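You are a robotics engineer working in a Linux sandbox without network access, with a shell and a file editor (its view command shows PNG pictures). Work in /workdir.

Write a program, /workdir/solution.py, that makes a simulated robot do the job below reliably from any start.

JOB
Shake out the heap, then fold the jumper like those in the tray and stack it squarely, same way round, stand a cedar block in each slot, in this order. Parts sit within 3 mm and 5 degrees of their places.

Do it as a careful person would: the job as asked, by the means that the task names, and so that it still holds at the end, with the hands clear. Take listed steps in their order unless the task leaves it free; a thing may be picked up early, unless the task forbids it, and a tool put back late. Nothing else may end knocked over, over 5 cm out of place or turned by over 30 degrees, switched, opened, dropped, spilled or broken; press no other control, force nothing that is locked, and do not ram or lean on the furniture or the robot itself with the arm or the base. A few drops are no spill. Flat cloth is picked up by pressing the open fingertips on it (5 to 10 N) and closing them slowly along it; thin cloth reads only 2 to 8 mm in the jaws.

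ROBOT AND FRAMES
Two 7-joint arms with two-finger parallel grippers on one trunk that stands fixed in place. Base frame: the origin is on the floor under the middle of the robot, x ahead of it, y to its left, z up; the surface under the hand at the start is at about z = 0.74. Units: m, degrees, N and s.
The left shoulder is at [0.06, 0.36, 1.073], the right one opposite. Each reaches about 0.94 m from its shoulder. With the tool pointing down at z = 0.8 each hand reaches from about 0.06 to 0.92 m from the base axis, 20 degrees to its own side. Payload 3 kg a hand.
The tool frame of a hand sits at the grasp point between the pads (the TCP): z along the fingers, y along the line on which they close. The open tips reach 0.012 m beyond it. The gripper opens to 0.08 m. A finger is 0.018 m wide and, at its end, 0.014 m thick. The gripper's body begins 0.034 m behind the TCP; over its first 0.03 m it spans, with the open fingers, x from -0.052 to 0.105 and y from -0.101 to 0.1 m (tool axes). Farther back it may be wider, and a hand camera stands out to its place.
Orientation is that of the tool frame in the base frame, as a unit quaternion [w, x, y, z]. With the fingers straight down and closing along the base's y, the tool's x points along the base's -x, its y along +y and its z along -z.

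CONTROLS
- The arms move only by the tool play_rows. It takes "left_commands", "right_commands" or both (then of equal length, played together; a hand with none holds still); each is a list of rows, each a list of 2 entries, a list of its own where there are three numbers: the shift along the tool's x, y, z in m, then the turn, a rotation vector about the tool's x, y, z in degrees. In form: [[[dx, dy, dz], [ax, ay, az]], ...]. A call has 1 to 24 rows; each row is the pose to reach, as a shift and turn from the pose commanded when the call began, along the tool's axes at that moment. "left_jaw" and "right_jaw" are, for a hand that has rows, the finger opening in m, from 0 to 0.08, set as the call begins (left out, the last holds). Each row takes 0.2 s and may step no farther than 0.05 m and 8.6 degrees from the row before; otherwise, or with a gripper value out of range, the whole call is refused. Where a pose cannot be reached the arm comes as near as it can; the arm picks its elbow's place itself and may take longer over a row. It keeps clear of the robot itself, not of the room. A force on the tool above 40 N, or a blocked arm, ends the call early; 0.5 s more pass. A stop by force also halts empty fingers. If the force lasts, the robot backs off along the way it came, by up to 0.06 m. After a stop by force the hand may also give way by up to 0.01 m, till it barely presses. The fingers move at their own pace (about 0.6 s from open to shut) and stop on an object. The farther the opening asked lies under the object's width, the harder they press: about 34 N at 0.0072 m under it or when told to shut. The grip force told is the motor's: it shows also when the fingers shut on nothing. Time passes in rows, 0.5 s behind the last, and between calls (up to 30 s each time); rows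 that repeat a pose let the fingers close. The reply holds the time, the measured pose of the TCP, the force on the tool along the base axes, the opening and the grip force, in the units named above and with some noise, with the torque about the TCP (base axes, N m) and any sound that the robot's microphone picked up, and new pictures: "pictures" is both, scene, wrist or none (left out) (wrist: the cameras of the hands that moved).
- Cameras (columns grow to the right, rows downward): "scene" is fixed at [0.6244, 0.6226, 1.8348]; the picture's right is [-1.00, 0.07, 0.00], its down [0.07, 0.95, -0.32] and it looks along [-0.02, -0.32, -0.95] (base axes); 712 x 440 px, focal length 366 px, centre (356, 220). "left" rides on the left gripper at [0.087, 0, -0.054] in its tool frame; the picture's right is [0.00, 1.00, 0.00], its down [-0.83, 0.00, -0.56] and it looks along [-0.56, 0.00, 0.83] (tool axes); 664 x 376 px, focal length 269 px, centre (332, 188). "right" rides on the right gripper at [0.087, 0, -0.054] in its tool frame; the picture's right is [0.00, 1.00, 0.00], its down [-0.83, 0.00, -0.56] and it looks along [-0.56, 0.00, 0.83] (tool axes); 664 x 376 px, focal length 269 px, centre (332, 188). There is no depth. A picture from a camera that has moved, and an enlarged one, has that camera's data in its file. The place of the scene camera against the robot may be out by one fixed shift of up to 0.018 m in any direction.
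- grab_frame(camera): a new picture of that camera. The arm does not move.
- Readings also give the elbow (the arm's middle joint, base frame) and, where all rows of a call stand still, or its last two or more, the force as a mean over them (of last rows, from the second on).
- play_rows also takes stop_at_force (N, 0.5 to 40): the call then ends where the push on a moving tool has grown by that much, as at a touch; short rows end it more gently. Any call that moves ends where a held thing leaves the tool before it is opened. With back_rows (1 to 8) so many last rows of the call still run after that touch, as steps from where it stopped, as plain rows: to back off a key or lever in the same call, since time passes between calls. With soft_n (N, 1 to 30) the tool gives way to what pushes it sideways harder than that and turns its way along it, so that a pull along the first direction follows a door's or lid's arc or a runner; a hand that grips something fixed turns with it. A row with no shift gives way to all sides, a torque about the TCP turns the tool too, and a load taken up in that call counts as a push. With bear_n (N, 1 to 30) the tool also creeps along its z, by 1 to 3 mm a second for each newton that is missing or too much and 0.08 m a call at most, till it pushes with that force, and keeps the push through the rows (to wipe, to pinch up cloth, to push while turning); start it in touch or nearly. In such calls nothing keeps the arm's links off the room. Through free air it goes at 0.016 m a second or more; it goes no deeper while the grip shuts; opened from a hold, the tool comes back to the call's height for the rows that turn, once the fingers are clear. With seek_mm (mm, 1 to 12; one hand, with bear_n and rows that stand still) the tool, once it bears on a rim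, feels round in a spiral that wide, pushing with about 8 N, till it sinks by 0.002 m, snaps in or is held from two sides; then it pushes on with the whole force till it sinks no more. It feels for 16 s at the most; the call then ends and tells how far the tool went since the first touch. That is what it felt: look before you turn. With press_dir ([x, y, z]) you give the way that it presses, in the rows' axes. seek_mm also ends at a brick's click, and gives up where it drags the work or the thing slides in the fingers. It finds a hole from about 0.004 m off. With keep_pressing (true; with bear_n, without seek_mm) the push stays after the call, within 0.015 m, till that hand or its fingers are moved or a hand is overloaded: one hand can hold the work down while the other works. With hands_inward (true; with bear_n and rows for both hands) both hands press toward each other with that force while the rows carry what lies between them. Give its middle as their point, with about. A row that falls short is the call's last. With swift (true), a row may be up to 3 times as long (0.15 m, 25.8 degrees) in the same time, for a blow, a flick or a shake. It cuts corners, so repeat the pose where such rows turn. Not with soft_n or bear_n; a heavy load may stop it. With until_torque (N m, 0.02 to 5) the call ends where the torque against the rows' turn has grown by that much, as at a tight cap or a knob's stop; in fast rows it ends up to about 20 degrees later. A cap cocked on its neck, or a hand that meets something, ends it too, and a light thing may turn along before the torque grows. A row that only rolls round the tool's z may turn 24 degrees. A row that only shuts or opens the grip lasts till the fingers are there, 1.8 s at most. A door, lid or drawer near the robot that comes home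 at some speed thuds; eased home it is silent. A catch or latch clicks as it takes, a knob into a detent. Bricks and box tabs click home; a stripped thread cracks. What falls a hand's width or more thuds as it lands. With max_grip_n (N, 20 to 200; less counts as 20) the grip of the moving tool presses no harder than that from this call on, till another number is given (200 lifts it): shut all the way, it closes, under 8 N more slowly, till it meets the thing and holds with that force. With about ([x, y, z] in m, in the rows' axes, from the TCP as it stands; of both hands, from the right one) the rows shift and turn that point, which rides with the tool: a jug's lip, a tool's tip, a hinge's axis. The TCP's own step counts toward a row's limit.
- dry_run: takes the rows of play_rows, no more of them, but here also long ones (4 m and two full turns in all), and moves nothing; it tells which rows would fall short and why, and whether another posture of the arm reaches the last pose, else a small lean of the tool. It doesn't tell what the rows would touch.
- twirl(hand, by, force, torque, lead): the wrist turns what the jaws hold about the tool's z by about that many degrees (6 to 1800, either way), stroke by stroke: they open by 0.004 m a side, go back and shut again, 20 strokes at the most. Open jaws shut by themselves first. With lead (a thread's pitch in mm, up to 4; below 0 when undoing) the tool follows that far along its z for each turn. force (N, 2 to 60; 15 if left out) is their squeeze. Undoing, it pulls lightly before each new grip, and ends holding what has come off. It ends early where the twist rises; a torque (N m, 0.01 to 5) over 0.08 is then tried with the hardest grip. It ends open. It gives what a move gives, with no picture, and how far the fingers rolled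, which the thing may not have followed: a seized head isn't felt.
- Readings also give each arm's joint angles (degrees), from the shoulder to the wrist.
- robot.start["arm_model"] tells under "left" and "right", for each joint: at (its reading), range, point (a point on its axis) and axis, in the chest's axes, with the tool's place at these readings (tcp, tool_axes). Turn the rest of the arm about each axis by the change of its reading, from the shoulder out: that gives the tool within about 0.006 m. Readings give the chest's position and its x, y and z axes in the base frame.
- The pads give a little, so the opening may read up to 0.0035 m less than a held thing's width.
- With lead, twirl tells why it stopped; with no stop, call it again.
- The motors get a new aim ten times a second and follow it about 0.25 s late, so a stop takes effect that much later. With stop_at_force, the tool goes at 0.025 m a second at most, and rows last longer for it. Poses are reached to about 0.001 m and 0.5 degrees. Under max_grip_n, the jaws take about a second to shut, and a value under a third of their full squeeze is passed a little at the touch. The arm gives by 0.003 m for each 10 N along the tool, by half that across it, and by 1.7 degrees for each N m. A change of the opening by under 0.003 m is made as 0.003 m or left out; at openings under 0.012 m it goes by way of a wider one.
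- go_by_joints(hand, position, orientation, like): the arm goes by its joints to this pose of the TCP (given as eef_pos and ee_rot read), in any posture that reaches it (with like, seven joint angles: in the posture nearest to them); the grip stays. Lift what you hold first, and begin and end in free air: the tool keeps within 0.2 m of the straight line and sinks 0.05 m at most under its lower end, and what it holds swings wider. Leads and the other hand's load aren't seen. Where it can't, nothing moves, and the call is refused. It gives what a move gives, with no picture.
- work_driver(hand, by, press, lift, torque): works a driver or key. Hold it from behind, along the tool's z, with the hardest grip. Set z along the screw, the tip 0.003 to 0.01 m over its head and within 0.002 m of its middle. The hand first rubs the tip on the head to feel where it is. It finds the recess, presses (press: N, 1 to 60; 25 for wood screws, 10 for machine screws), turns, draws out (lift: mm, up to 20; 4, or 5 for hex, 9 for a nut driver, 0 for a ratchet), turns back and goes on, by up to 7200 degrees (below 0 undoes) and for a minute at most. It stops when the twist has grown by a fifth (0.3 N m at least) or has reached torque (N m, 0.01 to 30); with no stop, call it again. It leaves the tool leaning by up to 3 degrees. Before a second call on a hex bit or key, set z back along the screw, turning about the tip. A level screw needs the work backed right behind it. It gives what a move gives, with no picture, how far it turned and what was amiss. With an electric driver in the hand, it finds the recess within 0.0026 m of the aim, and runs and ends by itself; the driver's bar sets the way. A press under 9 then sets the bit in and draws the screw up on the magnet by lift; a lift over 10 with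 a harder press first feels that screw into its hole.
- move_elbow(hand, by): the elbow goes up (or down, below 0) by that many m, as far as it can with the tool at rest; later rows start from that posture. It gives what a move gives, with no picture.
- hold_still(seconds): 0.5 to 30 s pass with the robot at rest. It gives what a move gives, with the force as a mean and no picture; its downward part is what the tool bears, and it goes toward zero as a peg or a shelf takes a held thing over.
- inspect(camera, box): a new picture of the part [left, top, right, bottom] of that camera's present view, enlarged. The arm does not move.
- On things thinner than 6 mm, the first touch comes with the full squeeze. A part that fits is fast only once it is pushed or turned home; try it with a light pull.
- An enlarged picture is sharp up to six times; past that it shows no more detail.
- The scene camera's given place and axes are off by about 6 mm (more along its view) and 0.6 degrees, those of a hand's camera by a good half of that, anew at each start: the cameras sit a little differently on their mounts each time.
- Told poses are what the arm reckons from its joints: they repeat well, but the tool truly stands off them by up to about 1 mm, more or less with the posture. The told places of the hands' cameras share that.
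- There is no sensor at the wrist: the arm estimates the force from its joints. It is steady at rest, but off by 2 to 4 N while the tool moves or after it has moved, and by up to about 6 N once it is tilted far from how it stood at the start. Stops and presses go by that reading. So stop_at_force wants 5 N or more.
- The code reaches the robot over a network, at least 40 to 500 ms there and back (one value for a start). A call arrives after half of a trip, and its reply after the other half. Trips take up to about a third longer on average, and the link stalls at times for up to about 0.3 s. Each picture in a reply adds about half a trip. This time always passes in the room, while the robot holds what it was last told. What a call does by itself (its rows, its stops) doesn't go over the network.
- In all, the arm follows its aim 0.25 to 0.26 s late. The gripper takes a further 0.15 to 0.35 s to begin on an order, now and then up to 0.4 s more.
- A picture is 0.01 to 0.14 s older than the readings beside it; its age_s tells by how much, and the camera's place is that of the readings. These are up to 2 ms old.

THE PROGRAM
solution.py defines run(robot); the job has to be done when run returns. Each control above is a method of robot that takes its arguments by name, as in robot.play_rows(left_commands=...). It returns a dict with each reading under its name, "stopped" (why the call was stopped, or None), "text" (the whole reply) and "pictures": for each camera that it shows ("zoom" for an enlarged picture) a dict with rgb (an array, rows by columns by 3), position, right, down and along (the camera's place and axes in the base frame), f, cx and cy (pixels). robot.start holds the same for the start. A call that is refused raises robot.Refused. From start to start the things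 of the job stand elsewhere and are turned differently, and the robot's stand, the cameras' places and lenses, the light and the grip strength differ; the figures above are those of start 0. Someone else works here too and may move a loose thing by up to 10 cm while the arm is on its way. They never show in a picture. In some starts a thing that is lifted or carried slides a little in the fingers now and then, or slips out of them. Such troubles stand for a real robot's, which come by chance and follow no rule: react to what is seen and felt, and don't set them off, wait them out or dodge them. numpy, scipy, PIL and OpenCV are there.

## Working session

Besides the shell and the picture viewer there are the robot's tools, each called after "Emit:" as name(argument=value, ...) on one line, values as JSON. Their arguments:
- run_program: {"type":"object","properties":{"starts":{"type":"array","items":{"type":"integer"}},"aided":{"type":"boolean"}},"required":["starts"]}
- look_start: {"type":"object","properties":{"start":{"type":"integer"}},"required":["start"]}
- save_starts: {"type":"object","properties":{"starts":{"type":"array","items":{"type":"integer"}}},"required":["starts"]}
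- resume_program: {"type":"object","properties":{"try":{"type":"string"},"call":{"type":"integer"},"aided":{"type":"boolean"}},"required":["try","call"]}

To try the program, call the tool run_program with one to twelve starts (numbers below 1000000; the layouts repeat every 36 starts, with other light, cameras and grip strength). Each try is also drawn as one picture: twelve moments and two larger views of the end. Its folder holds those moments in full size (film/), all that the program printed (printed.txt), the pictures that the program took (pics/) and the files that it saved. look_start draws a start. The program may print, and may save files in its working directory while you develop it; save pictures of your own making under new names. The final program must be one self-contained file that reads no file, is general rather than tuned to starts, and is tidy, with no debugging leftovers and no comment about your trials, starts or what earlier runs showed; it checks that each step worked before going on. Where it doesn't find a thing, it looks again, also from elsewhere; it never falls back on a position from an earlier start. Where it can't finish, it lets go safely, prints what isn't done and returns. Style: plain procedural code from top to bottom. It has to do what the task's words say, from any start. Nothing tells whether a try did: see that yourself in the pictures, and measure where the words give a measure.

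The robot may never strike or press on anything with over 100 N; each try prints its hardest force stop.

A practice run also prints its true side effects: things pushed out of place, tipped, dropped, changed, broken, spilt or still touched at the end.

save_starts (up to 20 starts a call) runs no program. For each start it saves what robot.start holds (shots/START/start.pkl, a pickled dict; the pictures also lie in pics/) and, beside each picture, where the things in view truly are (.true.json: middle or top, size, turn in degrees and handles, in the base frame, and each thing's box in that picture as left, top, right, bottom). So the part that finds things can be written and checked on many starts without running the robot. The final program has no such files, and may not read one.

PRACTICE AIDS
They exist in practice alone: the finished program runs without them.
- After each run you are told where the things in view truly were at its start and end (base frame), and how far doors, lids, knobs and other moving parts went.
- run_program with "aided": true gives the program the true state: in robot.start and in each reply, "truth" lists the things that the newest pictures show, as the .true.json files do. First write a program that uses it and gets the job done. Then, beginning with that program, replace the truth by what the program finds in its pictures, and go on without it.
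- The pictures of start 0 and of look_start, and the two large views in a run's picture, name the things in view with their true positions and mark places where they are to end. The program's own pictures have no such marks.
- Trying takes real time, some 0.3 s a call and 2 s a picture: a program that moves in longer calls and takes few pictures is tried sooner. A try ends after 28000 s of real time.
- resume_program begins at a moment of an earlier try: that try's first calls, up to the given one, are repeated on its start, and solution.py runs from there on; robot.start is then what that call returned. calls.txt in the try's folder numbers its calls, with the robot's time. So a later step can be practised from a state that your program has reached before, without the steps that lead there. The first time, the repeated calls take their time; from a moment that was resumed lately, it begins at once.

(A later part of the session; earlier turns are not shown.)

Emit:
run_program(starts=[0,34,21,28,13,2,17,1,15,22,9,30], aided=true)

```text
start 0: the program ran to its end; ended at 206 s after 82 calls; force stops 1, the hardest at 40 N; side effects: none; picture: runs/013_start0/film.png
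truly, at the start (base frame, m): blue jumper middle [0.727, 0.697, 0.767], its own corners (two of the hem, then the upper outer ends) [[0.707, 0.607, 0.742], [0.67, 0.812, 0.744], [0.732, 0.75, 0.744], [0.781, 0.69, 0.741]], the middle of its top edge [0.665, 0.693, 0.742], 19% lying open; cedar block middle [0.681, -0.026, 0.773], turned -12.0 degrees; cedar block middle [0.724, -0.016, 0.773], turned -90.0 degrees; cedar block middle [0.66, -0.084, 0.773], turned -90.0 degrees; cedar block middle [0.73, -0.072, 0.773], turned -151.0 degrees; folded jumper middle [0.406, -0.058, 0.786], turned -89.0 degrees; woollens tray middle [0.432, -0.06, 0.755], turned -90.0 degrees; folded jumper middle [0.403, -0.059, 0.761], turned -91.0 degrees; cedar block board middle [0.692, -0.05, 0.746], turned -90.0 degrees
truly, at the end (base frame, m): blue jumper middle [0.456, 0.558, 0.759], its own corners (two of the hem, then the upper outer ends) [[0.437, 0.664, 0.741], [0.547, 0.341, 0.749], [0.473, 0.578, 0.741], [0.4, 0.574, 0.748]], the middle of its top edge [0.424, 0.603, 0.748], 24% lying open; cedar block middle [0.681, -0.026, 0.773], turned -12.0 degrees; cedar block middle [0.724, -0.016, 0.773], turned -90.0 degrees; cedar block middle [0.66, -0.084, 0.773], turned -90.0 degrees; cedar block middle [0.73, -0.072, 0.773], turned -151.0 degrees; folded jumper middle [0.405, -0.067, 0.786], turned -90.0 degrees; folded jumper middle [0.403, -0.068, 0.761], turned -91.0 degrees; woollens tray middle [0.431, -0.069, 0.755], turned -91.0 degrees
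    stack_jumper(fold_jumper(shake_out(STATE['home'][:2]+[0.3,0.74])))
                             ~~~~~~~~~^^^^^^^^^^^^^^^^^^^^^^^^^^^^^^
  File "solution.py", line 936, in shake_out
    raise Trouble("the jumper does not come to lie flat")
<run_path>.Trouble: the jumper does not come to lie flat

t 206.3 real 2022

start 34: the program ran to its end; ended at 298 s after 118 calls; force stops 1, the hardest at 40 N; side effects: none; picture: runs/013_start34/film.png
truly, at the start (base frame, m): blue jumper middle [0.794, 0.602, 0.766], its own corners (two of the hem, then the upper outer ends) [[0.795, 0.509, 0.742], [0.713, 0.701, 0.744], [0.787, 0.655, 0.744], [0.848, 0.607, 0.741]], the middle of its top edge [0.735, 0.583, 0.742], 19% lying open; cedar block middle [0.66, -0.116, 0.773], turned -90.0 degrees; cedar block middle [0.724, -0.116, 0.773], turned -90.0 degrees; cedar block middle [0.682, -0.18, 0.773], turned -116.0 degrees; cedar block middle [0.724, -0.184, 0.773], turned -90.0 degrees; cedar block board middle [0.692, -0.15, 0.746], turned -90.0 degrees; woollens tray middle [0.432, -0.16, 0.755], turned -90.0 degrees; folded jumper middle [0.406, -0.158, 0.786], turned -89.0 degrees; folded jumper middle [0.403, -0.159, 0.761], turned -91.0 degrees; towel middle [0.761, -0.512, 0.76], its own corners [[0.815, -0.598, 0.741], [0.81, -0.5, 0.741], [0.722, -0.445, 0.741], [0.694, -0.516, 0.741]], 17% lying open
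truly, at the end (base frame, m): blue jumper middle [0.414, -0.159, 0.808], its own corners (two of the hem, then the upper outer ends) [[0.497, -0.093, 0.751], [0.531, -0.199, 0.752], [0.429, -0.183, 0.815], [0.442, -0.109, 0.813]], the middle of its top edge [0.462, -0.19, 0.813], 26% lying open; cedar block middle [0.66, -0.116, 0.773], turned -90.0 degrees; cedar block middle [0.724, -0.116, 0.773], turned -90.0 degrees; cedar block middle [0.682, -0.18, 0.773], turned -116.0 degrees; cedar block middle [0.724, -0.184, 0.773], turned -90.0 degrees; folded jumper middle [0.406, -0.158, 0.786], turned -89.0 degrees; folded jumper middle [0.403, -0.159, 0.761], turned -91.0 degrees; woollens tray middle [0.432, -0.16, 0.755], turned -90.0 degrees
t 297.6 real 2382

start 21: the program ran to its end; ended at 370 s after 137 calls; force stops 0; side effects: wl tray was pushed out of place; picture: runs/013_start21/film.png
truly, at the start (base frame, m): blue jumper middle [0.683, 0.062, 0.766], its own corners (two of the hem, then the upper outer ends) [[0.712, -0.027, 0.742], [0.575, 0.131, 0.744], [0.659, 0.11, 0.744], [0.733, 0.083, 0.741]], the middle of its top edge [0.632, 0.025, 0.742], 19% lying open; cedar block middle [0.61, -0.666, 0.773], turned -90.0 degrees; cedar block middle [0.674, -0.666, 0.773], turned -90.0 degrees; cedar block middle [0.61, -0.734, 0.773], turned -90.0 degrees; cedar block middle [0.674, -0.734, 0.773], turned -90.0 degrees; folded jumper middle [0.356, -0.708, 0.786], turned -89.0 degrees; folded jumper middle [0.353, -0.709, 0.761], turned -91.0 degrees; woollens tray middle [0.382, -0.71, 0.755], turned -90.0 degrees
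truly, at the end (base frame, m): blue jumper middle [0.336, -0.41, 0.814], its own corners (two of the hem, then the upper outer ends) [[0.42, -0.439, 0.816], [0.432, -0.41, 0.82], [0.37, -0.428, 0.815], [0.366, -0.359, 0.807]], the middle of its top edge [0.41, -0.417, 0.826], 22% lying open; cedar block middle [0.61, -0.666, 0.773], turned -90.0 degrees; cedar block middle [0.674, -0.666, 0.773], turned -90.0 degrees; cedar block middle [0.61, -0.734, 0.773], turned -90.0 degrees; cedar block middle [0.674, -0.734, 0.773], turned -90.0 degrees; folded jumper middle [0.354, -0.407, 0.786], turned -89.0 degrees; folded jumper middle [0.351, -0.409, 0.761], turned -90.0 degrees; woollens tray middle [0.381, -0.409, 0.755], turned -90.0 degrees; cedar block board middle [0.642, -0.7, 0.746], turned -90.0 degrees
t 369.5 real 2513

start 28: the program ran to its end; ended at 237 s after 100 calls; force stops 1, the hardest at 40 N; side effects: none; picture: runs/013_start28/film.png
truly, at the start (base frame, m): blue jumper middle [0.689, 0.27, 0.766], its own corners (two of the hem, then the upper outer ends) [[0.701, 0.178, 0.742], [0.597, 0.359, 0.744], [0.676, 0.321, 0.744], [0.742, 0.281, 0.741]], the middle of its top edge [0.632, 0.244, 0.742], 19% lying open; cedar block middle [0.608, -0.481, 0.773], turned -97.0 degrees; cedar block middle [0.675, -0.464, 0.773], turned -93.0 degrees; cedar block middle [0.608, -0.529, 0.773], turned -93.0 degrees; cedar block middle [0.672, -0.532, 0.773], turned -93.0 degrees; folded jumper middle [0.356, -0.508, 0.786], turned -89.0 degrees; folded jumper middle [0.353, -0.509, 0.761], turned -91.0 degrees; woollens tray middle [0.382, -0.51, 0.755], turned -90.0 degrees
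truly, at the end (base frame, m): blue jumper middle [0.477, 0.024, 0.746], its own corners (two of the hem, then the upper outer ends) [[0.662, 0.326, 0.747], [0.676, -0.288, 0.745], [0.418, -0.139, 0.752], [0.413, 0.186, 0.746]], the middle of its top edge [0.362, 0.022, 0.754], 62% lying open; cedar block middle [0.608, -0.481, 0.773], turned -97.0 degrees; cedar block middle [0.675, -0.464, 0.773], turned -93.0 degrees; cedar block middle [0.608, -0.529, 0.773], turned -93.0 degrees; cedar block middle [0.672, -0.532, 0.773], turned -93.0 degrees; folded jumper middle [0.356, -0.508, 0.786], turned -89.0 degrees; folded jumper middle [0.353, -0.509, 0.761], turned -91.0 degrees; woollens tray middle [0.382, -0.51, 0.755], turned -90.0 degrees; cedar block board middle [0.642, -0.497, 0.746], turned -93.0 degrees
    stack_jumper(fold_jumper(shake_out(STATE['home'][:2]+[0.3,0.74])))
                             ~~~~~~~~~^^^^^^^^^^^^^^^^^^^^^^^^^^^^^^
  File "solution.py", line 936, in shake_out
    raise Trouble("the jumper does not come to lie flat")
<run_path>.Trouble: the jumper does not come to lie flat

t 237.0 real 2127

start 13: the program ran to its end; ended at 358 s after 146 calls; force stops 1, the hardest at 40 N; side effects: none; picture: runs/013_start13/film.png
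truly, at the start (base frame, m): blue jumper middle [0.782, 0.411, 0.766], its own corners (two of the hem, then the upper outer ends) [[0.764, 0.32, 0.742], [0.723, 0.525, 0.744], [0.786, 0.464, 0.744], [0.837, 0.405, 0.741]], the middle of its top edge [0.72, 0.405, 0.742], 19% lying open; cedar block middle [0.76, -0.316, 0.773], turned -90.0 degrees; cedar block middle [0.824, -0.316, 0.773], turned -90.0 degrees; cedar block middle [0.76, -0.384, 0.773], turned -90.0 degrees; cedar block middle [0.824, -0.384, 0.773], turned -90.0 degrees; folded jumper middle [0.506, -0.358, 0.786], turned -89.0 degrees; folded jumper middle [0.503, -0.359, 0.761], turned -91.0 degrees; woollens tray middle [0.532, -0.36, 0.755], turned -90.0 degrees; cedar block board middle [0.792, -0.35, 0.746], turned -90.0 degrees
truly, at the end (base frame, m): blue jumper middle [0.5, -0.364, 0.814], its own corners (two of the hem, then the upper outer ends) [[0.601, -0.321, 0.796], [0.602, -0.43, 0.8], [0.528, -0.404, 0.821], [0.511, -0.288, 0.809]], the middle of its top edge [0.564, -0.353, 0.82], 24% lying open; cedar block middle [0.76, -0.316, 0.773], turned -90.0 degrees; cedar block middle [0.824, -0.316, 0.773], turned -90.0 degrees; cedar block middle [0.76, -0.384, 0.773], turned -90.0 degrees; cedar block middle [0.824, -0.384, 0.773], turned -90.0 degrees; folded jumper middle [0.506, -0.358, 0.786], turned -89.0 degrees; folded jumper middle [0.503, -0.359, 0.761], turned -91.0 degrees; woollens tray middle [0.532, -0.36, 0.755], turned -90.0 degrees
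t 358.0 real 2628

start 2: the program ran to its end; ended at 199 s after 90 calls; force stops 2, the hardest at 40 N; side effects: none; picture: runs/013_start2/film.png
truly, at the start (base frame, m): blue jumper middle [0.747, 0.297, 0.766], its own corners (two of the hem, then the upper outer ends) [[0.776, 0.209, 0.742], [0.639, 0.366, 0.744], [0.723, 0.345, 0.744], [0.797, 0.319, 0.741]], the middle of its top edge [0.696, 0.261, 0.742], 19% lying open; cedar block middle [0.677, -0.438, 0.773], turned 142.0 degrees; cedar block middle [0.723, -0.419, 0.773], turned -92.0 degrees; cedar block middle [0.657, -0.485, 0.773], turned -92.0 degrees; cedar block middle [0.721, -0.487, 0.773], turned -92.0 degrees; folded jumper middle [0.406, -0.458, 0.786], turned -89.0 degrees; woollens tray middle [0.432, -0.46, 0.755], turned -90.0 degrees; folded jumper middle [0.403, -0.459, 0.761], turned -91.0 degrees; cedar block board middle [0.69, -0.452, 0.746], turned -92.0 degrees
truly, at the end (base frame, m): blue jumper middle [0.608, 0.084, 0.75], its own corners (two of the hem, then the upper outer ends) [[0.711, 0.06, 0.765], [0.691, 0.118, 0.762], [0.476, 0.06, 0.775], [0.483, 0.127, 0.776]], the middle of its top edge [0.418, 0.086, 0.742], 43% lying open; cedar block middle [0.677, -0.438, 0.773], turned 142.0 degrees; cedar block middle [0.723, -0.419, 0.773], turned -92.0 degrees; cedar block middle [0.657, -0.485, 0.773], turned -92.0 degrees; cedar block middle [0.721, -0.487, 0.773], turned -92.0 degrees
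^^^^^^^^^^^^^^^^^^^^
  File "solution.py", line 282, in travel
    move({hand: at_height(pose_of(hand), 0.92)})
    ~~~~^^^^^^^^^^^^^^^^^^^^^^^^^^^^^^^^^^^^^^^^
  File "solution.py", line 265, in move
    raise Trouble("an arm cannot follow its way")
<run_path>.Trouble: an arm cannot follow its way

t 199.2 real 1811

start 17: the program ran to its end; ended at 270 s after 109 calls; force stops 0; side effects: none; picture: runs/013_start17/film.png
truly, at the start (base frame, m): blue jumper middle [0.83, 0.41, 0.766], its own corners (two of the hem, then the upper outer ends) [[0.86, 0.322, 0.742], [0.721, 0.478, 0.744], [0.806, 0.457, 0.744], [0.879, 0.432, 0.741]], the middle of its top edge [0.779, 0.373, 0.742], 19% lying open; cedar block middle [0.729, -0.289, 0.773], turned 88.0 degrees; cedar block middle [0.774, -0.266, 0.773], turned -90.0 degrees; cedar block middle [0.819, -0.219, 0.765], turned 143.0 degrees; cedar block middle [0.75, -0.343, 0.773], turned -46.0 degrees; folded jumper middle [0.456, -0.308, 0.786], turned -89.0 degrees; woollens tray middle [0.482, -0.31, 0.755], turned -90.0 degrees; folded jumper middle [0.453, -0.309, 0.761], turned -91.0 degrees; cedar block board middle [0.742, -0.3, 0.746], turned -90.0 degrees
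truly, at the end (base frame, m): blue jumper middle [0.447, -0.314, 0.813], its own corners (two of the hem, then the upper outer ends) [[0.534, -0.32, 0.802], [0.554, -0.329, 0.802], [0.471, -0.371, 0.808], [0.428, -0.224, 0.8]], the middle of its top edge [0.52, -0.312, 0.829], 24% lying open; cedar block middle [0.729, -0.289, 0.773], turned 88.0 degrees; cedar block middle [0.774, -0.266, 0.773], turned -90.0 degrees; cedar block middle [0.819, -0.219, 0.765], turned 143.0 degrees; cedar block middle [0.75, -0.343, 0.773], turned -46.0 degrees; folded jumper middle [0.456, -0.308, 0.786], turned -89.0 degrees; folded jumper middle [0.453, -0.309, 0.761], turned -91.0 degrees; woollens tray middle [0.482, -0.31, 0.755], turned -90.0 degrees
t 270.0 real 2296

start 1: the program ran to its end; ended at 449 s after 217 calls; force stops 0; side effects: none; picture: runs/013_start1/film.png
truly, at the start (base frame, m): blue jumper middle [0.815, 0.338, 0.766], its own corners (two of the hem, then the upper outer ends) [[0.815, 0.245, 0.742], [0.734, 0.438, 0.744], [0.808, 0.391, 0.744], [0.869, 0.343, 0.741]], the middle of its top edge [0.755, 0.32, 0.742], 19% lying open; cedar block middle [0.71, -0.366, 0.773], turned -90.0 degrees; cedar block middle [0.727, -0.422, 0.773], turned 46.0 degrees; cedar block middle [0.682, -0.293, 0.751], turned 179.0 degrees; cedar block middle [0.774, -0.434, 0.773], turned -90.0 degrees; folded jumper middle [0.456, -0.408, 0.786], turned -89.0 degrees; folded jumper middle [0.453, -0.409, 0.761], turned -91.0 degrees; woollens tray middle [0.482, -0.41, 0.755], turned -90.0 degrees; cedar block board middle [0.742, -0.4, 0.746], turned -90.0 degrees
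truly, at the end (base frame, m): blue jumper middle [0.444, -0.402, 0.813], its own corners (two of the hem, then the upper outer ends) [[0.525, -0.395, 0.807], [0.561, -0.386, 0.797], [0.483, -0.426, 0.815], [0.462, -0.352, 0.807]], the middle of its top edge [0.514, -0.393, 0.821], 25% lying open; cedar block middle [0.617, -0.382, 0.773], turned -90.0 degrees; cedar block middle [0.618, -0.49, 0.773], turned 89.0 degrees; cedar block middle [0.618, -0.328, 0.773], turned -89.0 degrees; cedar block middle [0.618, -0.437, 0.773], turned -90.0 degrees; folded jumper middle [0.456, -0.408, 0.786], turned -89.0 degrees; folded jumper middle [0.453, -0.409, 0.761], turned -91.0 degrees; woollens tray middle [0.482, -0.409, 0.755], turned -90.0 degrees
t 449.3 real 2530

start 15: the program ran to its end; ended at 195 s after 95 calls; force stops 0; side effects: none; picture: runs/013_start15/film.png
truly, at the start (base frame, m): blue jumper middle [0.781, 0.499, 0.766], its own corners (two of the hem, then the upper outer ends) [[0.804, 0.409, 0.742], [0.678, 0.576, 0.744], [0.761, 0.549, 0.744], [0.832, 0.517, 0.741]], the middle of its top edge [0.728, 0.467, 0.742], 18% lying open; cedar block middle [0.66, -0.216, 0.773], turned -90.0 degrees; cedar block middle [0.724, -0.216, 0.773], turned -90.0 degrees; cedar block middle [0.663, -0.275, 0.773], turned -117.0 degrees; cedar block middle [0.725, -0.268, 0.773], turned 22.0 degrees; cedar block board middle [0.692, -0.25, 0.746], turned -90.0 degrees; folded jumper middle [0.406, -0.258, 0.786], turned -89.0 degrees; woollens tray middle [0.432, -0.26, 0.755], turned -90.0 degrees; folded jumper middle [0.403, -0.259, 0.761], turned -91.0 degrees; towel middle [0.761, -0.612, 0.76], its own corners [[0.815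, -0.698, 0.741], [0.81, -0.6, 0.741], [0.722, -0.545, 0.741], [0.694, -0.616, 0.741]], 17% lying open
truly, at the end (base frame, m): blue jumper middle [0.626, 0.161, 0.75], its own corners (two of the hem, then the upper outer ends) [[0.75, 0.123, 0.745], [0.704, 0.218, 0.758], [0.513, 0.125, 0.771], [0.506, 0.208, 0.771]], the middle of its top edge [0.439, 0.149, 0.742], 43% lying open; cedar block middle [0.66, -0.216, 0.773], turned -90.0 degrees; cedar block middle [0.724, -0.216, 0.773], turned -90.0 degrees; cedar block middle [0.663, -0.275, 0.773], turned -117.0 degrees; cedar block middle [0.725, -0.268, 0.773], turned 22.0 degrees; folded jumper middle [0.406, -0.258, 0.786], turned -89.0 degrees; folded jumper middle [0.403, -0.259, 0.761], turned -91.0 degrees; woollens tray middle [0.432, -0.26, 0.755], turned -90.0 degrees; cedar block board middle [0.692, -0.25, 0.746], turned -90.0 degrees
^^^^^^^^^^^^^^^^^^^^
  File "solution.py", line 282, in travel
    move({hand: at_height(pose_of(hand), 0.92)})
    ~~~~^^^^^^^^^^^^^^^^^^^^^^^^^^^^^^^^^^^^^^^^
  File "solution.py", line 265, in move
    raise Trouble("an arm cannot follow its way")
<run_path>.Trouble: an arm cannot follow its way

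t 194.5 real 1734

start 22: the program ran to its end; ended at 401 s after 154 calls; force stops 1, the hardest at 40 N; side effects: none; picture: runs/013_start22/film.png
truly, at the start (base frame, m): blue jumper middle [0.829, 0.337, 0.767], its own corners (two of the hem, then the upper outer ends) [[0.818, 0.245, 0.742], [0.761, 0.446, 0.744], [0.828, 0.391, 0.744], [0.883, 0.335, 0.741]], the middle of its top edge [0.767, 0.327, 0.742], 19% lying open; cedar block middle [0.71, -0.316, 0.773], turned -90.0 degrees; cedar block middle [0.774, -0.316, 0.773], turned -90.0 degrees; cedar block middle [0.73, -0.38, 0.773], turned -96.0 degrees; cedar block middle [0.785, -0.388, 0.773], turned 147.0 degrees; folded jumper middle [0.456, -0.358, 0.786], turned -89.0 degrees; folded jumper middle [0.453, -0.359, 0.761], turned -91.0 degrees
truly, at the end (base frame, m): blue jumper middle [0.608, 0.144, 0.749], its own corners (two of the hem, then the upper outer ends) [[0.727, 0.118, 0.746], [0.656, 0.196, 0.756], [0.513, 0.133, 0.747], [0.455, 0.156, 0.766]], the middle of its top edge [0.426, 0.097, 0.742], 42% lying open; cedar block middle [0.71, -0.316, 0.773], turned -90.0 degrees; cedar block middle [0.774, -0.316, 0.773], turned -90.0 degrees; cedar block middle [0.73, -0.38, 0.773], turned -96.0 degrees; cedar block middle [0.785, -0.388, 0.773], turned 147.0 degrees; folded jumper middle [0.456, -0.358, 0.786], turned -89.0 degrees; folded jumper middle [0.453, -0.359, 0.761], turned -91.0 degrees; woollens tray middle [0.482, -0.36, 0.755], turned -90.0 degrees
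^^^^^^^^^^^^^^^^^^^^
  File "solution.py", line 282, in travel
    move({hand: at_height(pose_of(hand), 0.92)})
    ~~~~^^^^^^^^^^^^^^^^^^^^^^^^^^^^^^^^^^^^^^^^
  File "solution.py", line 265, in move
    raise Trouble("an arm cannot follow its way")
<run_path>.Trouble: an arm cannot follow its way

t 401.3 real 3074

start 9: the program ran to its end; ended at 205 s after 91 calls; force stops 1, the hardest at 40 N; side effects: none; picture: runs/013_start9/film.png
truly, at the start (base frame, m): blue jumper middle [0.706, 0.379, 0.766], its own corners (two of the hem, then the upper outer ends) [[0.716, 0.287, 0.742], [0.615, 0.47, 0.744], [0.693, 0.431, 0.744], [0.759, 0.39, 0.741]], the middle of its top edge [0.648, 0.355, 0.742], 19% lying open; cedar block middle [0.724, -0.399, 0.773], turned -170.0 degrees; cedar block middle [0.679, -0.327, 0.773], turned 159.0 degrees; cedar block middle [0.66, -0.384, 0.773], turned -90.0 degrees; cedar block middle [0.811, -0.406, 0.751], turned -91.0 degrees; folded jumper middle [0.406, -0.358, 0.786], turned -89.0 degrees; woollens tray middle [0.432, -0.36, 0.755], turned -90.0 degrees; cedar block board middle [0.692, -0.35, 0.746], turned -90.0 degrees; folded jumper middle [0.403, -0.359, 0.761], turned -91.0 degrees
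truly, at the end (base frame, m): blue jumper middle [0.61, 0.153, 0.75], its own corners (two of the hem, then the upper outer ends) [[0.691, 0.103, 0.764], [0.695, 0.214, 0.76], [0.479, 0.1, 0.767], [0.505, 0.212, 0.781]], the middle of its top edge [0.426, 0.159, 0.742], 43% lying open; cedar block middle [0.724, -0.399, 0.773], turned -170.0 degrees; cedar block middle [0.679, -0.327, 0.773], turned 159.0 degrees; cedar block middle [0.66, -0.384, 0.773], turned -90.0 degrees; cedar block middle [0.811, -0.406, 0.751], turned -91.0 degrees
^^^^^^^^^^^^^^^^^^^^
  File "solution.py", line 282, in travel
    move({hand: at_height(pose_of(hand), 0.92)})
    ~~~~^^^^^^^^^^^^^^^^^^^^^^^^^^^^^^^^^^^^^^^^
  File "solution.py", line 265, in move
    raise Trouble("an arm cannot follow its way")
<run_path>.Trouble: an arm cannot follow its way

t 204.6 real 1897

start 30: the program ran to its end; ended at 474 s after 213 calls; force stops 0; side effects: none; picture: runs/013_start30/film.png
truly, at the start (base frame, m): blue jumper middle [0.781, 0.185, 0.766], its own corners (two of the hem, then the upper outer ends) [[0.769, 0.093, 0.742], [0.715, 0.295, 0.744], [0.781, 0.239, 0.744], [0.835, 0.183, 0.741]], the middle of its top edge [0.719, 0.175, 0.742], 19% lying open; cedar block middle [0.66, -0.516, 0.773], turned -90.0 degrees; cedar block middle [0.724, -0.516, 0.773], turned -90.0 degrees; cedar block middle [0.646, -0.566, 0.773], turned 64.0 degrees; cedar block middle [0.724, -0.584, 0.773], turned -90.0 degrees; folded jumper middle [0.406, -0.558, 0.786], turned -89.0 degrees; folded jumper middle [0.403, -0.559, 0.761], turned -91.0 degrees; woollens tray middle [0.432, -0.56, 0.755], turned -90.0 degrees; cedar block board middle [0.692,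 -0.55, 0.746], turned -90.0 degrees
truly, at the end (base frame, m): blue jumper middle [0.39, -0.566, 0.814], its own corners (two of the hem, then the upper outer ends) [[0.488, -0.582, 0.805], [0.411, -0.514, 0.816], [0.426, -0.622, 0.814], [0.428, -0.526, 0.819]], the middle of its top edge [0.466, -0.565, 0.809], 23% lying open; cedar block middle [0.573, -0.533, 0.773], turned -87.0 degrees; cedar block middle [0.576, -0.641, 0.773], turned 92.0 degrees; cedar block middle [0.571, -0.478, 0.773], turned 91.0 degrees; cedar block middle [0.574, -0.586, 0.773], turned 91.0 degrees; folded jumper middle [0.412, -0.562, 0.786], turned -88.0 degrees; folded jumper middle [0.408, -0.563, 0.761], turned -89.0 degrees; woollens tray middle [0.438, -0.563, 0.755], turned -89.0 degrees
t 473.6 real 2684
```

```bash
cd /workdir; for s in 0 34 21 28 13 2; do echo "=== $s"; cut -c1-260 runs/013_start$s/log.txt | sed -e 's/\[{name: blue.*//' ; done
```

```text
=== 0
  13.0 tray [0.4289, -0.0607, 0.165] 187 [0.4323, -0.0604, 0.1454] [-0.0003, 0.0032, -0.0058, 0.0016, -0.0012, -0.0023] 520
  13.0 bench [0.4623, 0.3397] {drape: -25, untwist: 0, flap: 0.1150, sleeve: 0, tries: 3}
  32.5 pinch {left: [0.0001, -0.0003, 0.0052]} [0.004]
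  32.5 end [0.709, 0.6227] -114.2005 [0.709, 0.6227, 0.752, 65.7995, 0.0, 0.0]
  48.4 far end [0.026, -0.141] -102.0129 
  56.2 pinch {right: [-0.0, 0.0014, 0.0039]} [0.004]
  80.1 hem [0.2993, 0.4007, -9.8458] 0.2456 [0.4901, 0.3676, -7.8855] 0.1936 
  95.3 pinch {left: [-0.0001, 0.0003, 0.0026], right: [0.001, 0.0003, 0.0027]} [0.0029, 0.0027]
 110.4 flat [0.3809, 0.3617, -2.8292] [0.029, -0.025] 6.0364 [0.0552, 0.0122] [0.0028, 0.0026] 
 119.2 pinch {left: [0.0003, 0.0008, 0.0076]} [0.0021]
 119.2 end [0.6541, 0.5918] 34.0623 [0.6541, 0.5918, 0.752, -55.9377, 0.0, 0.0]
 135.0 far end [0.0336, -0.2445] -76.3773 
 139.0 trouble stopped in row 4 (right hand): the force on the tool passed its limit at 40 N (the readings are from after the stop)
 161.8 pinch {left: [-0.0002, 0.0002, 0.0038]} [0.0]
 164.4 missed take_end
 175.4 pinch {left: [0.0, 0.0006, 0.0052]} [0.0021]
 175.4 end [0.5065, 0.6296] 45.4571 [0.5065, 0.6296, 0.752, -44.5429, 0.0, 0.0]
 190.6 far end [0.0628, -0.0266] -80.1470 
 190.6 trouble the left hand holds no cuff
=== 34
  13.4 tray [0.4317, -0.159, -0.2049] 208 [0.4325, -0.1603, 0.0245] [0.0018, 0.0025, -0.0054, 0.0054, -0.0049, -0.0011] 523
  13.4 bench [0.4801, 0.2797] {drape: -45, untwist: 80, flap: 0.1150, sleeve: 80, tries: 3}
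  34.2 pinch {left: [0.0005, -0.0, 0.0]} [0.0034]
  34.2 end [0.7951, 0.5225] -103.6216 [0.7951, 0.5225, 0.752, 76.3784, 0.0, 0.0]
  50.3 far end [0.0402, -0.1806] -83.3473 
  60.7 pinch {right: [0.0007, 0.0019, 0.0028]} [0.0027]
  84.8 hem [0.3241, 0.3267, -8.6014] 0.2407 [0.5221, 0.2967, -7.9905] 0.2002 
  96.8 pinch {left: [0.0009, -0.0004, 0.0027], right: [0.0008, 0.0012, 0.0029]} [0.0023, 0.0025]
 112.6 flat [0.3897, 0.3107, -6.979] [0.003, -0.006] 1.3169 [0.0019, 0.0021] [0.0014, 0.0011] 
 115.1 seam [-0.0010, [0.004, 0.004]]
 127.4 pinch {left: [0.0018, -0.0009, 0.0026]} [0.0036]
 134.6 side [0.2018, 0.1864] 47.9714 0.3300 0.0943 
 142.2 pinch {left: [0.0, -0.0005, 0.0056]} [0.0031]
 165.3 pinch {left: [0.0003, -0.0, 0.0026]} [0.004]
 172.6 side [0.2267, -0.2113] -68.5380 0.3300 0.1101 
 184.4 pinch {left: [0.0021, 0.0007, 0.0026]} [0.0038]
 201.5 pinch {left: [-0.0005, 0.0, 0.0041]} [0.0036]
 210.8 tuck 0.0947 1.0000 0.3300 [151.0, 156.0, 158.0, 160.0, 160.0, 157.0, 156.0, 160.0, 161.0, 163.0, 163.0, 169.0, 175.0, 183.0, 186.0, 185.0, 183.0, 176.0, 177.0, 172.0] 
 212.3 strip [0.0002, 0.0042] -0.5879 0.3564 [151.0, 155.0, 157.0, 158.0, 157.0, 155.0, 155.0, 158.0, 162.0, 162.0, 163.0, 168.0, 176.0, 184.0, 188.0, 187.0, 183.0, 178.0, 177.0, 174.0]
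 226.7 pinch {left: [-0.0008, -0.0029, 0.0027], right: [0.0023, 0.0046, 0.004]} [0.0029, 0.0022]
 242.2 check tray [0.4323, -0.1603, 0.0978] 316 [0.4055, -0.1583, 0.0]
 242.2 pile [0.4055, -0.1583, 0.0] [{name: folded jumper, centre: [0.4060, -0.1580, 0.7860], size: [0.1840, 0.1830, 0.0260], yaw: -89.0000, tilt: 0, foot_top_z: [0.7740, 0.7990]}, {name: folded jumper, centre: [0.4030, -0.1590, 0.7610], size: [0.1840, 0.1830, 
 249.0 pack [0.6387, 0.2775, -7.9072] [0.1766, 0.1924] 0.9040 
 265.3 pinch {left: [0.0005, -0.0034, 0.0069], right: [0.0016, 0.0048, 0.0092]} [0.0065, 0.0067]
 289.6 overhang [0.018, 0.008, 0.004, 0.008] 
 295.2 real 2380
=== 21
  17.2 tray [0.3814, -0.7122, 0.0872] 209 [0.3831, -0.7096, 0.7216] [0.0034, 0.0031, -0.0055, 0.0056, -0.0016, -0.0144] 545
  17.2 bench [0.52, -0.11] {drape: -25, untwist: 80, flap: 0.0900, sleeve: 80, tries: 3}
  40.9 pinch {left: [0.0002, -0.0001, 0.0027]} [0.0046]
  40.9 end [0.7077, -0.0221] -81.9340 [0.7077, -0.0221, 0.752, 68.066, 0.0, 0.0]
  57.2 far end [-0.0376, -0.1228] -85.9765 
  74.2 pinch {right: [-0.0, 0.0007, 0.0033]} [0.0035]
  98.6 hem [0.35, -0.089, -3.846] 0.2385 [0.551, -0.1025, -4.1745] 0.2015 
 112.9 pinch {left: [0.0005, -0.0009, 0.0027], right: [-0.0001, 0.0005, 0.0024]} [0.0026, 0.0032]
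 129.7 flat [0.4177, -0.1016, -2.1669] [0.003, -0.008] 1.8434 [0.0031, 0.0028] [0.0018, 0.0019] 
 132.5 seam [0.0006, [-0.006, 0.019]]
 146.4 pinch {left: [0.0008, -0.0002, 0.0039]} [0.0032]
 154.3 side [0.2044, 0.2201] 42.0297 0.3300 0.0976 
 162.0 pinch {left: [0.0004, -0.0009, 0.0042]} [0.0038]
 181.1 pinch {left: [-0.0002, -0.0006, 0.0034]} [0.0038]
 203.2 pinch {left: [0.0, -0.0015, 0.003]} [0.0032]
 210.9 side [0.1842, -0.2405] -59.5579 0.3300 0.1068 
 225.6 pinch {right: [0.0, 0.0003, 0.0027]} [0.0038]
 240.7 pinch {right: [0.0006, 0.0006, 0.0033]} [0.0035]
 256.6 tuck 0.0929 -1.0000 0.2700 [162.0, 164.0, 163.0, 163.0, 164.0, 165.0, 167.0, 170.0, 171.0, 172.0, 174.0, 176.0, 178.0, 177.0, 175.0, 173.0, 172.0, 171.0, 172.0, 168.0] 
 258.4 strip [0.004, -0.0016] -0.8998 0.3585 [163.0, 165.0, 163.0, 164.0, 163.0, 165.0, 168.0, 171.0, 172.0, 173.0, 175.0, 179.0, 178.0, 179.0, 176.0, 173.0, 169.0, 170.0, 170.0, 168.0]
 273.5 pinch {left: [0.0013, -0.0042, 0.004], right: [-0.0004, 0.0037, 0.0039]} [0.0035, 0.0032]
 312.8 check tray [0.3805, -0.4083, 1.1117] 321 [0.3543, -0.406, 0.8952]
 314.3 check tray [0.3802, -0.4084, 1.1655] 320 [0.3547, -0.4063, 1.5275]
 314.3 pile [0.3547, -0.4063, 1.5275] [{name: folded jumper, centre: [0.3550, -0.4070, 0.7860], size: [0.1840, 0.1830, 0.0260], yaw: -89.0000, tilt: 0, foot_top_z: [0.7740, 0.7990]}, {name: folded jumper, centre: [0.3510, -0.4090, 0.7610], size: [0.1840, 0.183
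 320.5 pack [0.676, -0.1183, -1.3322] [0.1758, 0.1846] 0.9321 
 335.2 pinch {left: [0.0002, -0.0052, 0.0088], right: [0.0008, 0.0034, 0.0125]} [0.0075, 0.009]
 360.2 overhang [-0.0099, -0.0042, 0.0081, 0.0022] 
 366.2 real 2511
=== 28
  13.5 tray [0.3801, -0.5094, -0.0983] 315 [0.3828, -0.5105, -0.0219] [-0.0003, 0.0, -0.0012, -0.0057, -0.0017, -0.001] 520
  13.5 bench [0.52, 0.0295] {drape: -25, untwist: 0, flap: 0.1150, sleeve: 80, tries: 3}
  31.8 pinch {left: [0.0001, -0.0007, -0.0003]} [0.0031]
  31.8 end [0.7017, 0.1859] -88.3880 [0.7017, 0.1859, 0.752, 76.612, 0.0, 0.0]
  47.2 far end [-0.0205, -0.1485] -96.1189 
  58.2 pinch {right: [0.0025, 0.001, 0.0039]} [0.0042]
  81.3 hem [0.338, 0.0385, 0.0] 0.2500 [0.5405, 0.0385, 0.4775] 0.2025 
  93.8 pinch {left: [-0.0, -0.0003, 0.0021], right: [0.0021, 0.0007, 0.0026]} [0.0025, 0.0025]
 108.8 flat [0.4336, 0.0136, 5.7536] [0.029, -0.025] 5.5149 [0.074, 0.0158] [0.0021, 0.0026] 
 119.5 pinch {left: [0.0002, -0.0005, 0.0018]} [0.0025]
 119.5 end [0.6928, 0.3275] 35.8517 [0.6928, 0.3275, 0.752, -54.1483, 0.0, 0.0]
 134.9 far end [-0.0139, -0.2601] -116.2362 
 141.8 pinch {right: [0.0003, 0.0008, 0.0038]} [0.0017]
 163.7 hem [0.343, 0.0225, 0.4441] 0.2580 [0.4997, 0.0237, 0.9514] 0.1567 
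 163.7 trouble the hem does not lie straight
 183.8 pinch {left: [0.0002, -0.0003, 0.0019]} [0.0025]
 183.8 end [0.6491, 0.3549] 34.6457 [0.6491, 0.3549, 0.752, -55.3543, 0.0, 0.0]
 199.3 far end [-0.0011, -0.2677] -75.8438 
 206.0 pinch {right: [0.0011, 0.0007, 0.0023]} [0.0025]
 228.0 hem [0.349, 0.0205, 1.273] 0.2701 [0.5052, 0.024, 2.7403] 0.1562 
 228.0 trouble the hem does not lie straight
=== 13
  12.7 tray [0.5367, -0.3569, -0.028] 321 [0.5319, -0.3614, 0.3027] [-0.0052, -0.0018, 0.0006, 0.0064, 0.0025, -0.0051] 549
  12.7 bench [0.5619, 0.16] {drape: -25, untwist: 80, flap: 0.1150, sleeve: 0, tries: 3}
  34.4 pinch {left: [0.0015, -0.0005, -0.0005]} [0.0027]
  34.4 end [0.7645, 0.3259] -112.3074 [0.7645, 0.3259, 0.752, 67.6926, 0.0, 0.0]
  50.5 far end [-0.0432, -0.1787] -97.8829 
  60.9 pinch {right: [0.0001, 0.0002, 0.0056]} [0.003]
  85.0 hem [0.3929, 0.157, 1.3972] 0.2461 [0.5942, 0.1619, 1.0418] 0.2013 
  96.8 pinch {left: [-0.0005, -0.0002, 0.002], right: [0.0018, 0.001, 0.0035]} [0.003, 0.0035]
 113.5 flat [0.4693, 0.1528, 0.956] [0.011, -0.006] -0.2634 [0.0036, 0.0041] [0.0017, 0.0031] 
 116.1 seam [-0.0010, [-0.007, -0.004]]
 129.1 pinch {left: [0.001, -0.0002, 0.002]} [0.0035]
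 136.8 side [0.2062, 0.2237] 65.6725 0.3300 0.0878 
 144.7 pinch {left: [0.0022, -0.0005, 0.0022]} [0.003]
 166.2 pinch {left: [0.0003, -0.0008, 0.0021]} [0.0035]
 173.4 side [0.1586, -0.2511] -96.3571 0.3300 0.1164 
 181.6 pinch {left: [0.0032, -0.0006, 0.0025]} [0.0019]
 194.3 pinch {left: [0.0011, -0.0007, 0.0019]} [0.0022]
 203.3 tuck 0.1016 -1.0000 0.2700 [158.0, 158.0, 162.0, 162.0, 158.0, 160.0, 162.0, 162.0, 166.0, 166.0, 170.0, 170.0, 174.0, 176.0, 178.0, 180.0, 178.0, 180.0, 176.0, 174.0] 
 210.9 pinch {left: [0.0019, -0.0001, 0.0054]} [0.0038]
 218.7 tuck 0.0904 -1.0000 0.0700 [160.0, 160.0, 162.0, 162.0, 160.0, 160.0, 162.0, 164.0, 164.0, 166.0, 164.0, 164.0, 162.0, 160.0, 158.0, 156.0, 158.0, 158.0, 158.0, 156.0] 
 220.1 strip [0.0054, -0.0109] 0.4161 0.3614 [158.0, 160.0, 162.0, 162.0, 162.0, 162.0, 162.0, 164.0, 166.0, 166.0, 166.0, 164.0, 162.0, 158.0, 156.0, 158.0, 158.0, 158.0, 156.0, 156.0]
 234.0 pinch {left: [0.0016, -0.0035, 0.0037], right: [0.0018, 0.0037, 0.002]} [0.0019, 0.0]
 238.0 missed fold_in_half
 246.9 strip [-0.0009, -0.0088] 0.3002 0.3569 [158.0, 158.0, 160.0, 160.0, 160.0, 164.0, 164.0, 166.0, 168.0, 168.0, 168.0, 170.0, 168.0, 166.0, 164.0, 164.0, 164.0, 162.0, 160.0, 156.0]
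 260.7 pinch {left: [0.0003, -0.0037, 0.0036], right: [0.0004, 0.0039, 0.0022]} [0.0014, 0.0]
 265.3 missed fold_in_half
 273.6 strip [-0.0032, -0.0103] 0.5723 0.3520 [158.0, 160.0, 160.0, 160.0, 162.0, 162.0, 164.0, 170.0, 170.0, 168.0, 172.0, 170.0, 168.0, 166.0, 166.0, 164.0, 166.0, 160.0, 158.0, 154.0]
 287.5 pinch {left: [0.0002, -0.0034, 0.0033], right: [0.0014, 0.0039, 0.002]} [0.0014, 0.0024]
 303.6 check tray [0.5313, -0.3613, 0.3509] 325 [0.5049, -0.3594, 0.0]
 303.6 pile [0.5049, -0.3594, 0.0] [{name: folded jumper, centre: [0.5060, -0.3580, 0.7860], size: [0.1840, 0.1830, 0.0260], yaw: -89.0000, tilt: 0, foot_top_z: [0.7740, 0.7990]}, {name: folded jumper, centre: [0.5030, -0.3590, 0.7610], size: [0.1840, 0.1830, 
 310.2 pack [0.715, 0.1482, 3.3665] [0.1835, 0.1807] 0.9204 
 325.2 pinch {left: [-0.0006, -0.0038, 0.0083], right: [-0.0006, 0.0035, 0.0135]} [0.0057, 0.0049]
 349.9 overhang [0.002, 0.01, 0.004, 0.012] 
 355.6 real 2626
=== 2
  11.4 tray [0.4343, -0.4585, -0.1528] 241 [0.4339, -0.4606, 0.2645] [-0.0002, -0.001, -0.0041, -0.002, -0.0039, -0.0088] 508
  11.4 bench [0.52, 0.0794] {drape: -45, untwist: 0, flap: 0.0900, sleeve: 0, tries: 3}
  29.5 pinch {left: [0.0009, -0.0006, 0.0001]} [0.0036]
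  29.5 end [0.7708, 0.2179] -81.5975 [0.7708, 0.2179, 0.752, 83.4025, 0.0, 0.0]
  45.2 far end [-0.0229, -0.1633] -108.4220 
  52.6 pinch {right: [0.0012, 0.0009, 0.0028]} [0.0042]
  73.9 hem [0.344, 0.1134, -4.6859] 0.2448 [0.5508, 0.0964, -5.4747] 0.2075 
  84.3 pinch {left: [0.0001, -0.0003, 0.0026], right: [0.0009, 0.0015, 0.0025]} [0.0028, 0.0029]
  99.2 flat [0.4258, 0.1016, -4.2901] [0.011, -0.005] 0.7902 [0.0024, 0.0023] [0.0018, 0.0025] 
 101.5 seam [-0.0036, [-0.001, -0.009]]
 112.9 pinch {left: [0.0004, -0.0, 0.0027]} [0.0029]
 119.5 side [0.1648, 0.2416] 67.8142 0.3300 0.0863 
 126.7 pinch {left: [0.0003, -0.0008, 0.0033]} [0.0024]
 145.5 pinch {left: [0.0016, -0.0011, 0.0026]} [0.0022]
 156.6 side [0.1775, -0.2499] -80.7126 0.3300 0.0941 
 163.0 pinch {left: [0.0007, -0.0007, 0.003]} [0.0034]
 175.2 tuck 0.0955 -1.0000 0.3300 [171.0, 172.0, 173.0, 173.0, 175.0, 174.0, 173.0, 175.0, 175.0, 177.0, 178.0, 179.0, 180.0, 180.0, 181.0, 184.0, 185.0, 187.0, 187.0, 185.0] 
 176.3 strip [-0.0019, -0.0053] 0.5168 0.3641 [171.0, 173.0, 171.0, 173.0, 175.0, 173.0, 173.0, 175.0, 175.0, 177.0, 177.0, 180.0, 180.0, 180.0, 183.0, 183.0, 186.0, 187.0, 186.0, 186.0]
 192.2 pinch {left: [0.0006, -0.0035, 0.0035], right: [0.0017, 0.0037, 0.0039]} [0.0, 0.0027]
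 195.7 missed fold_in_half
```

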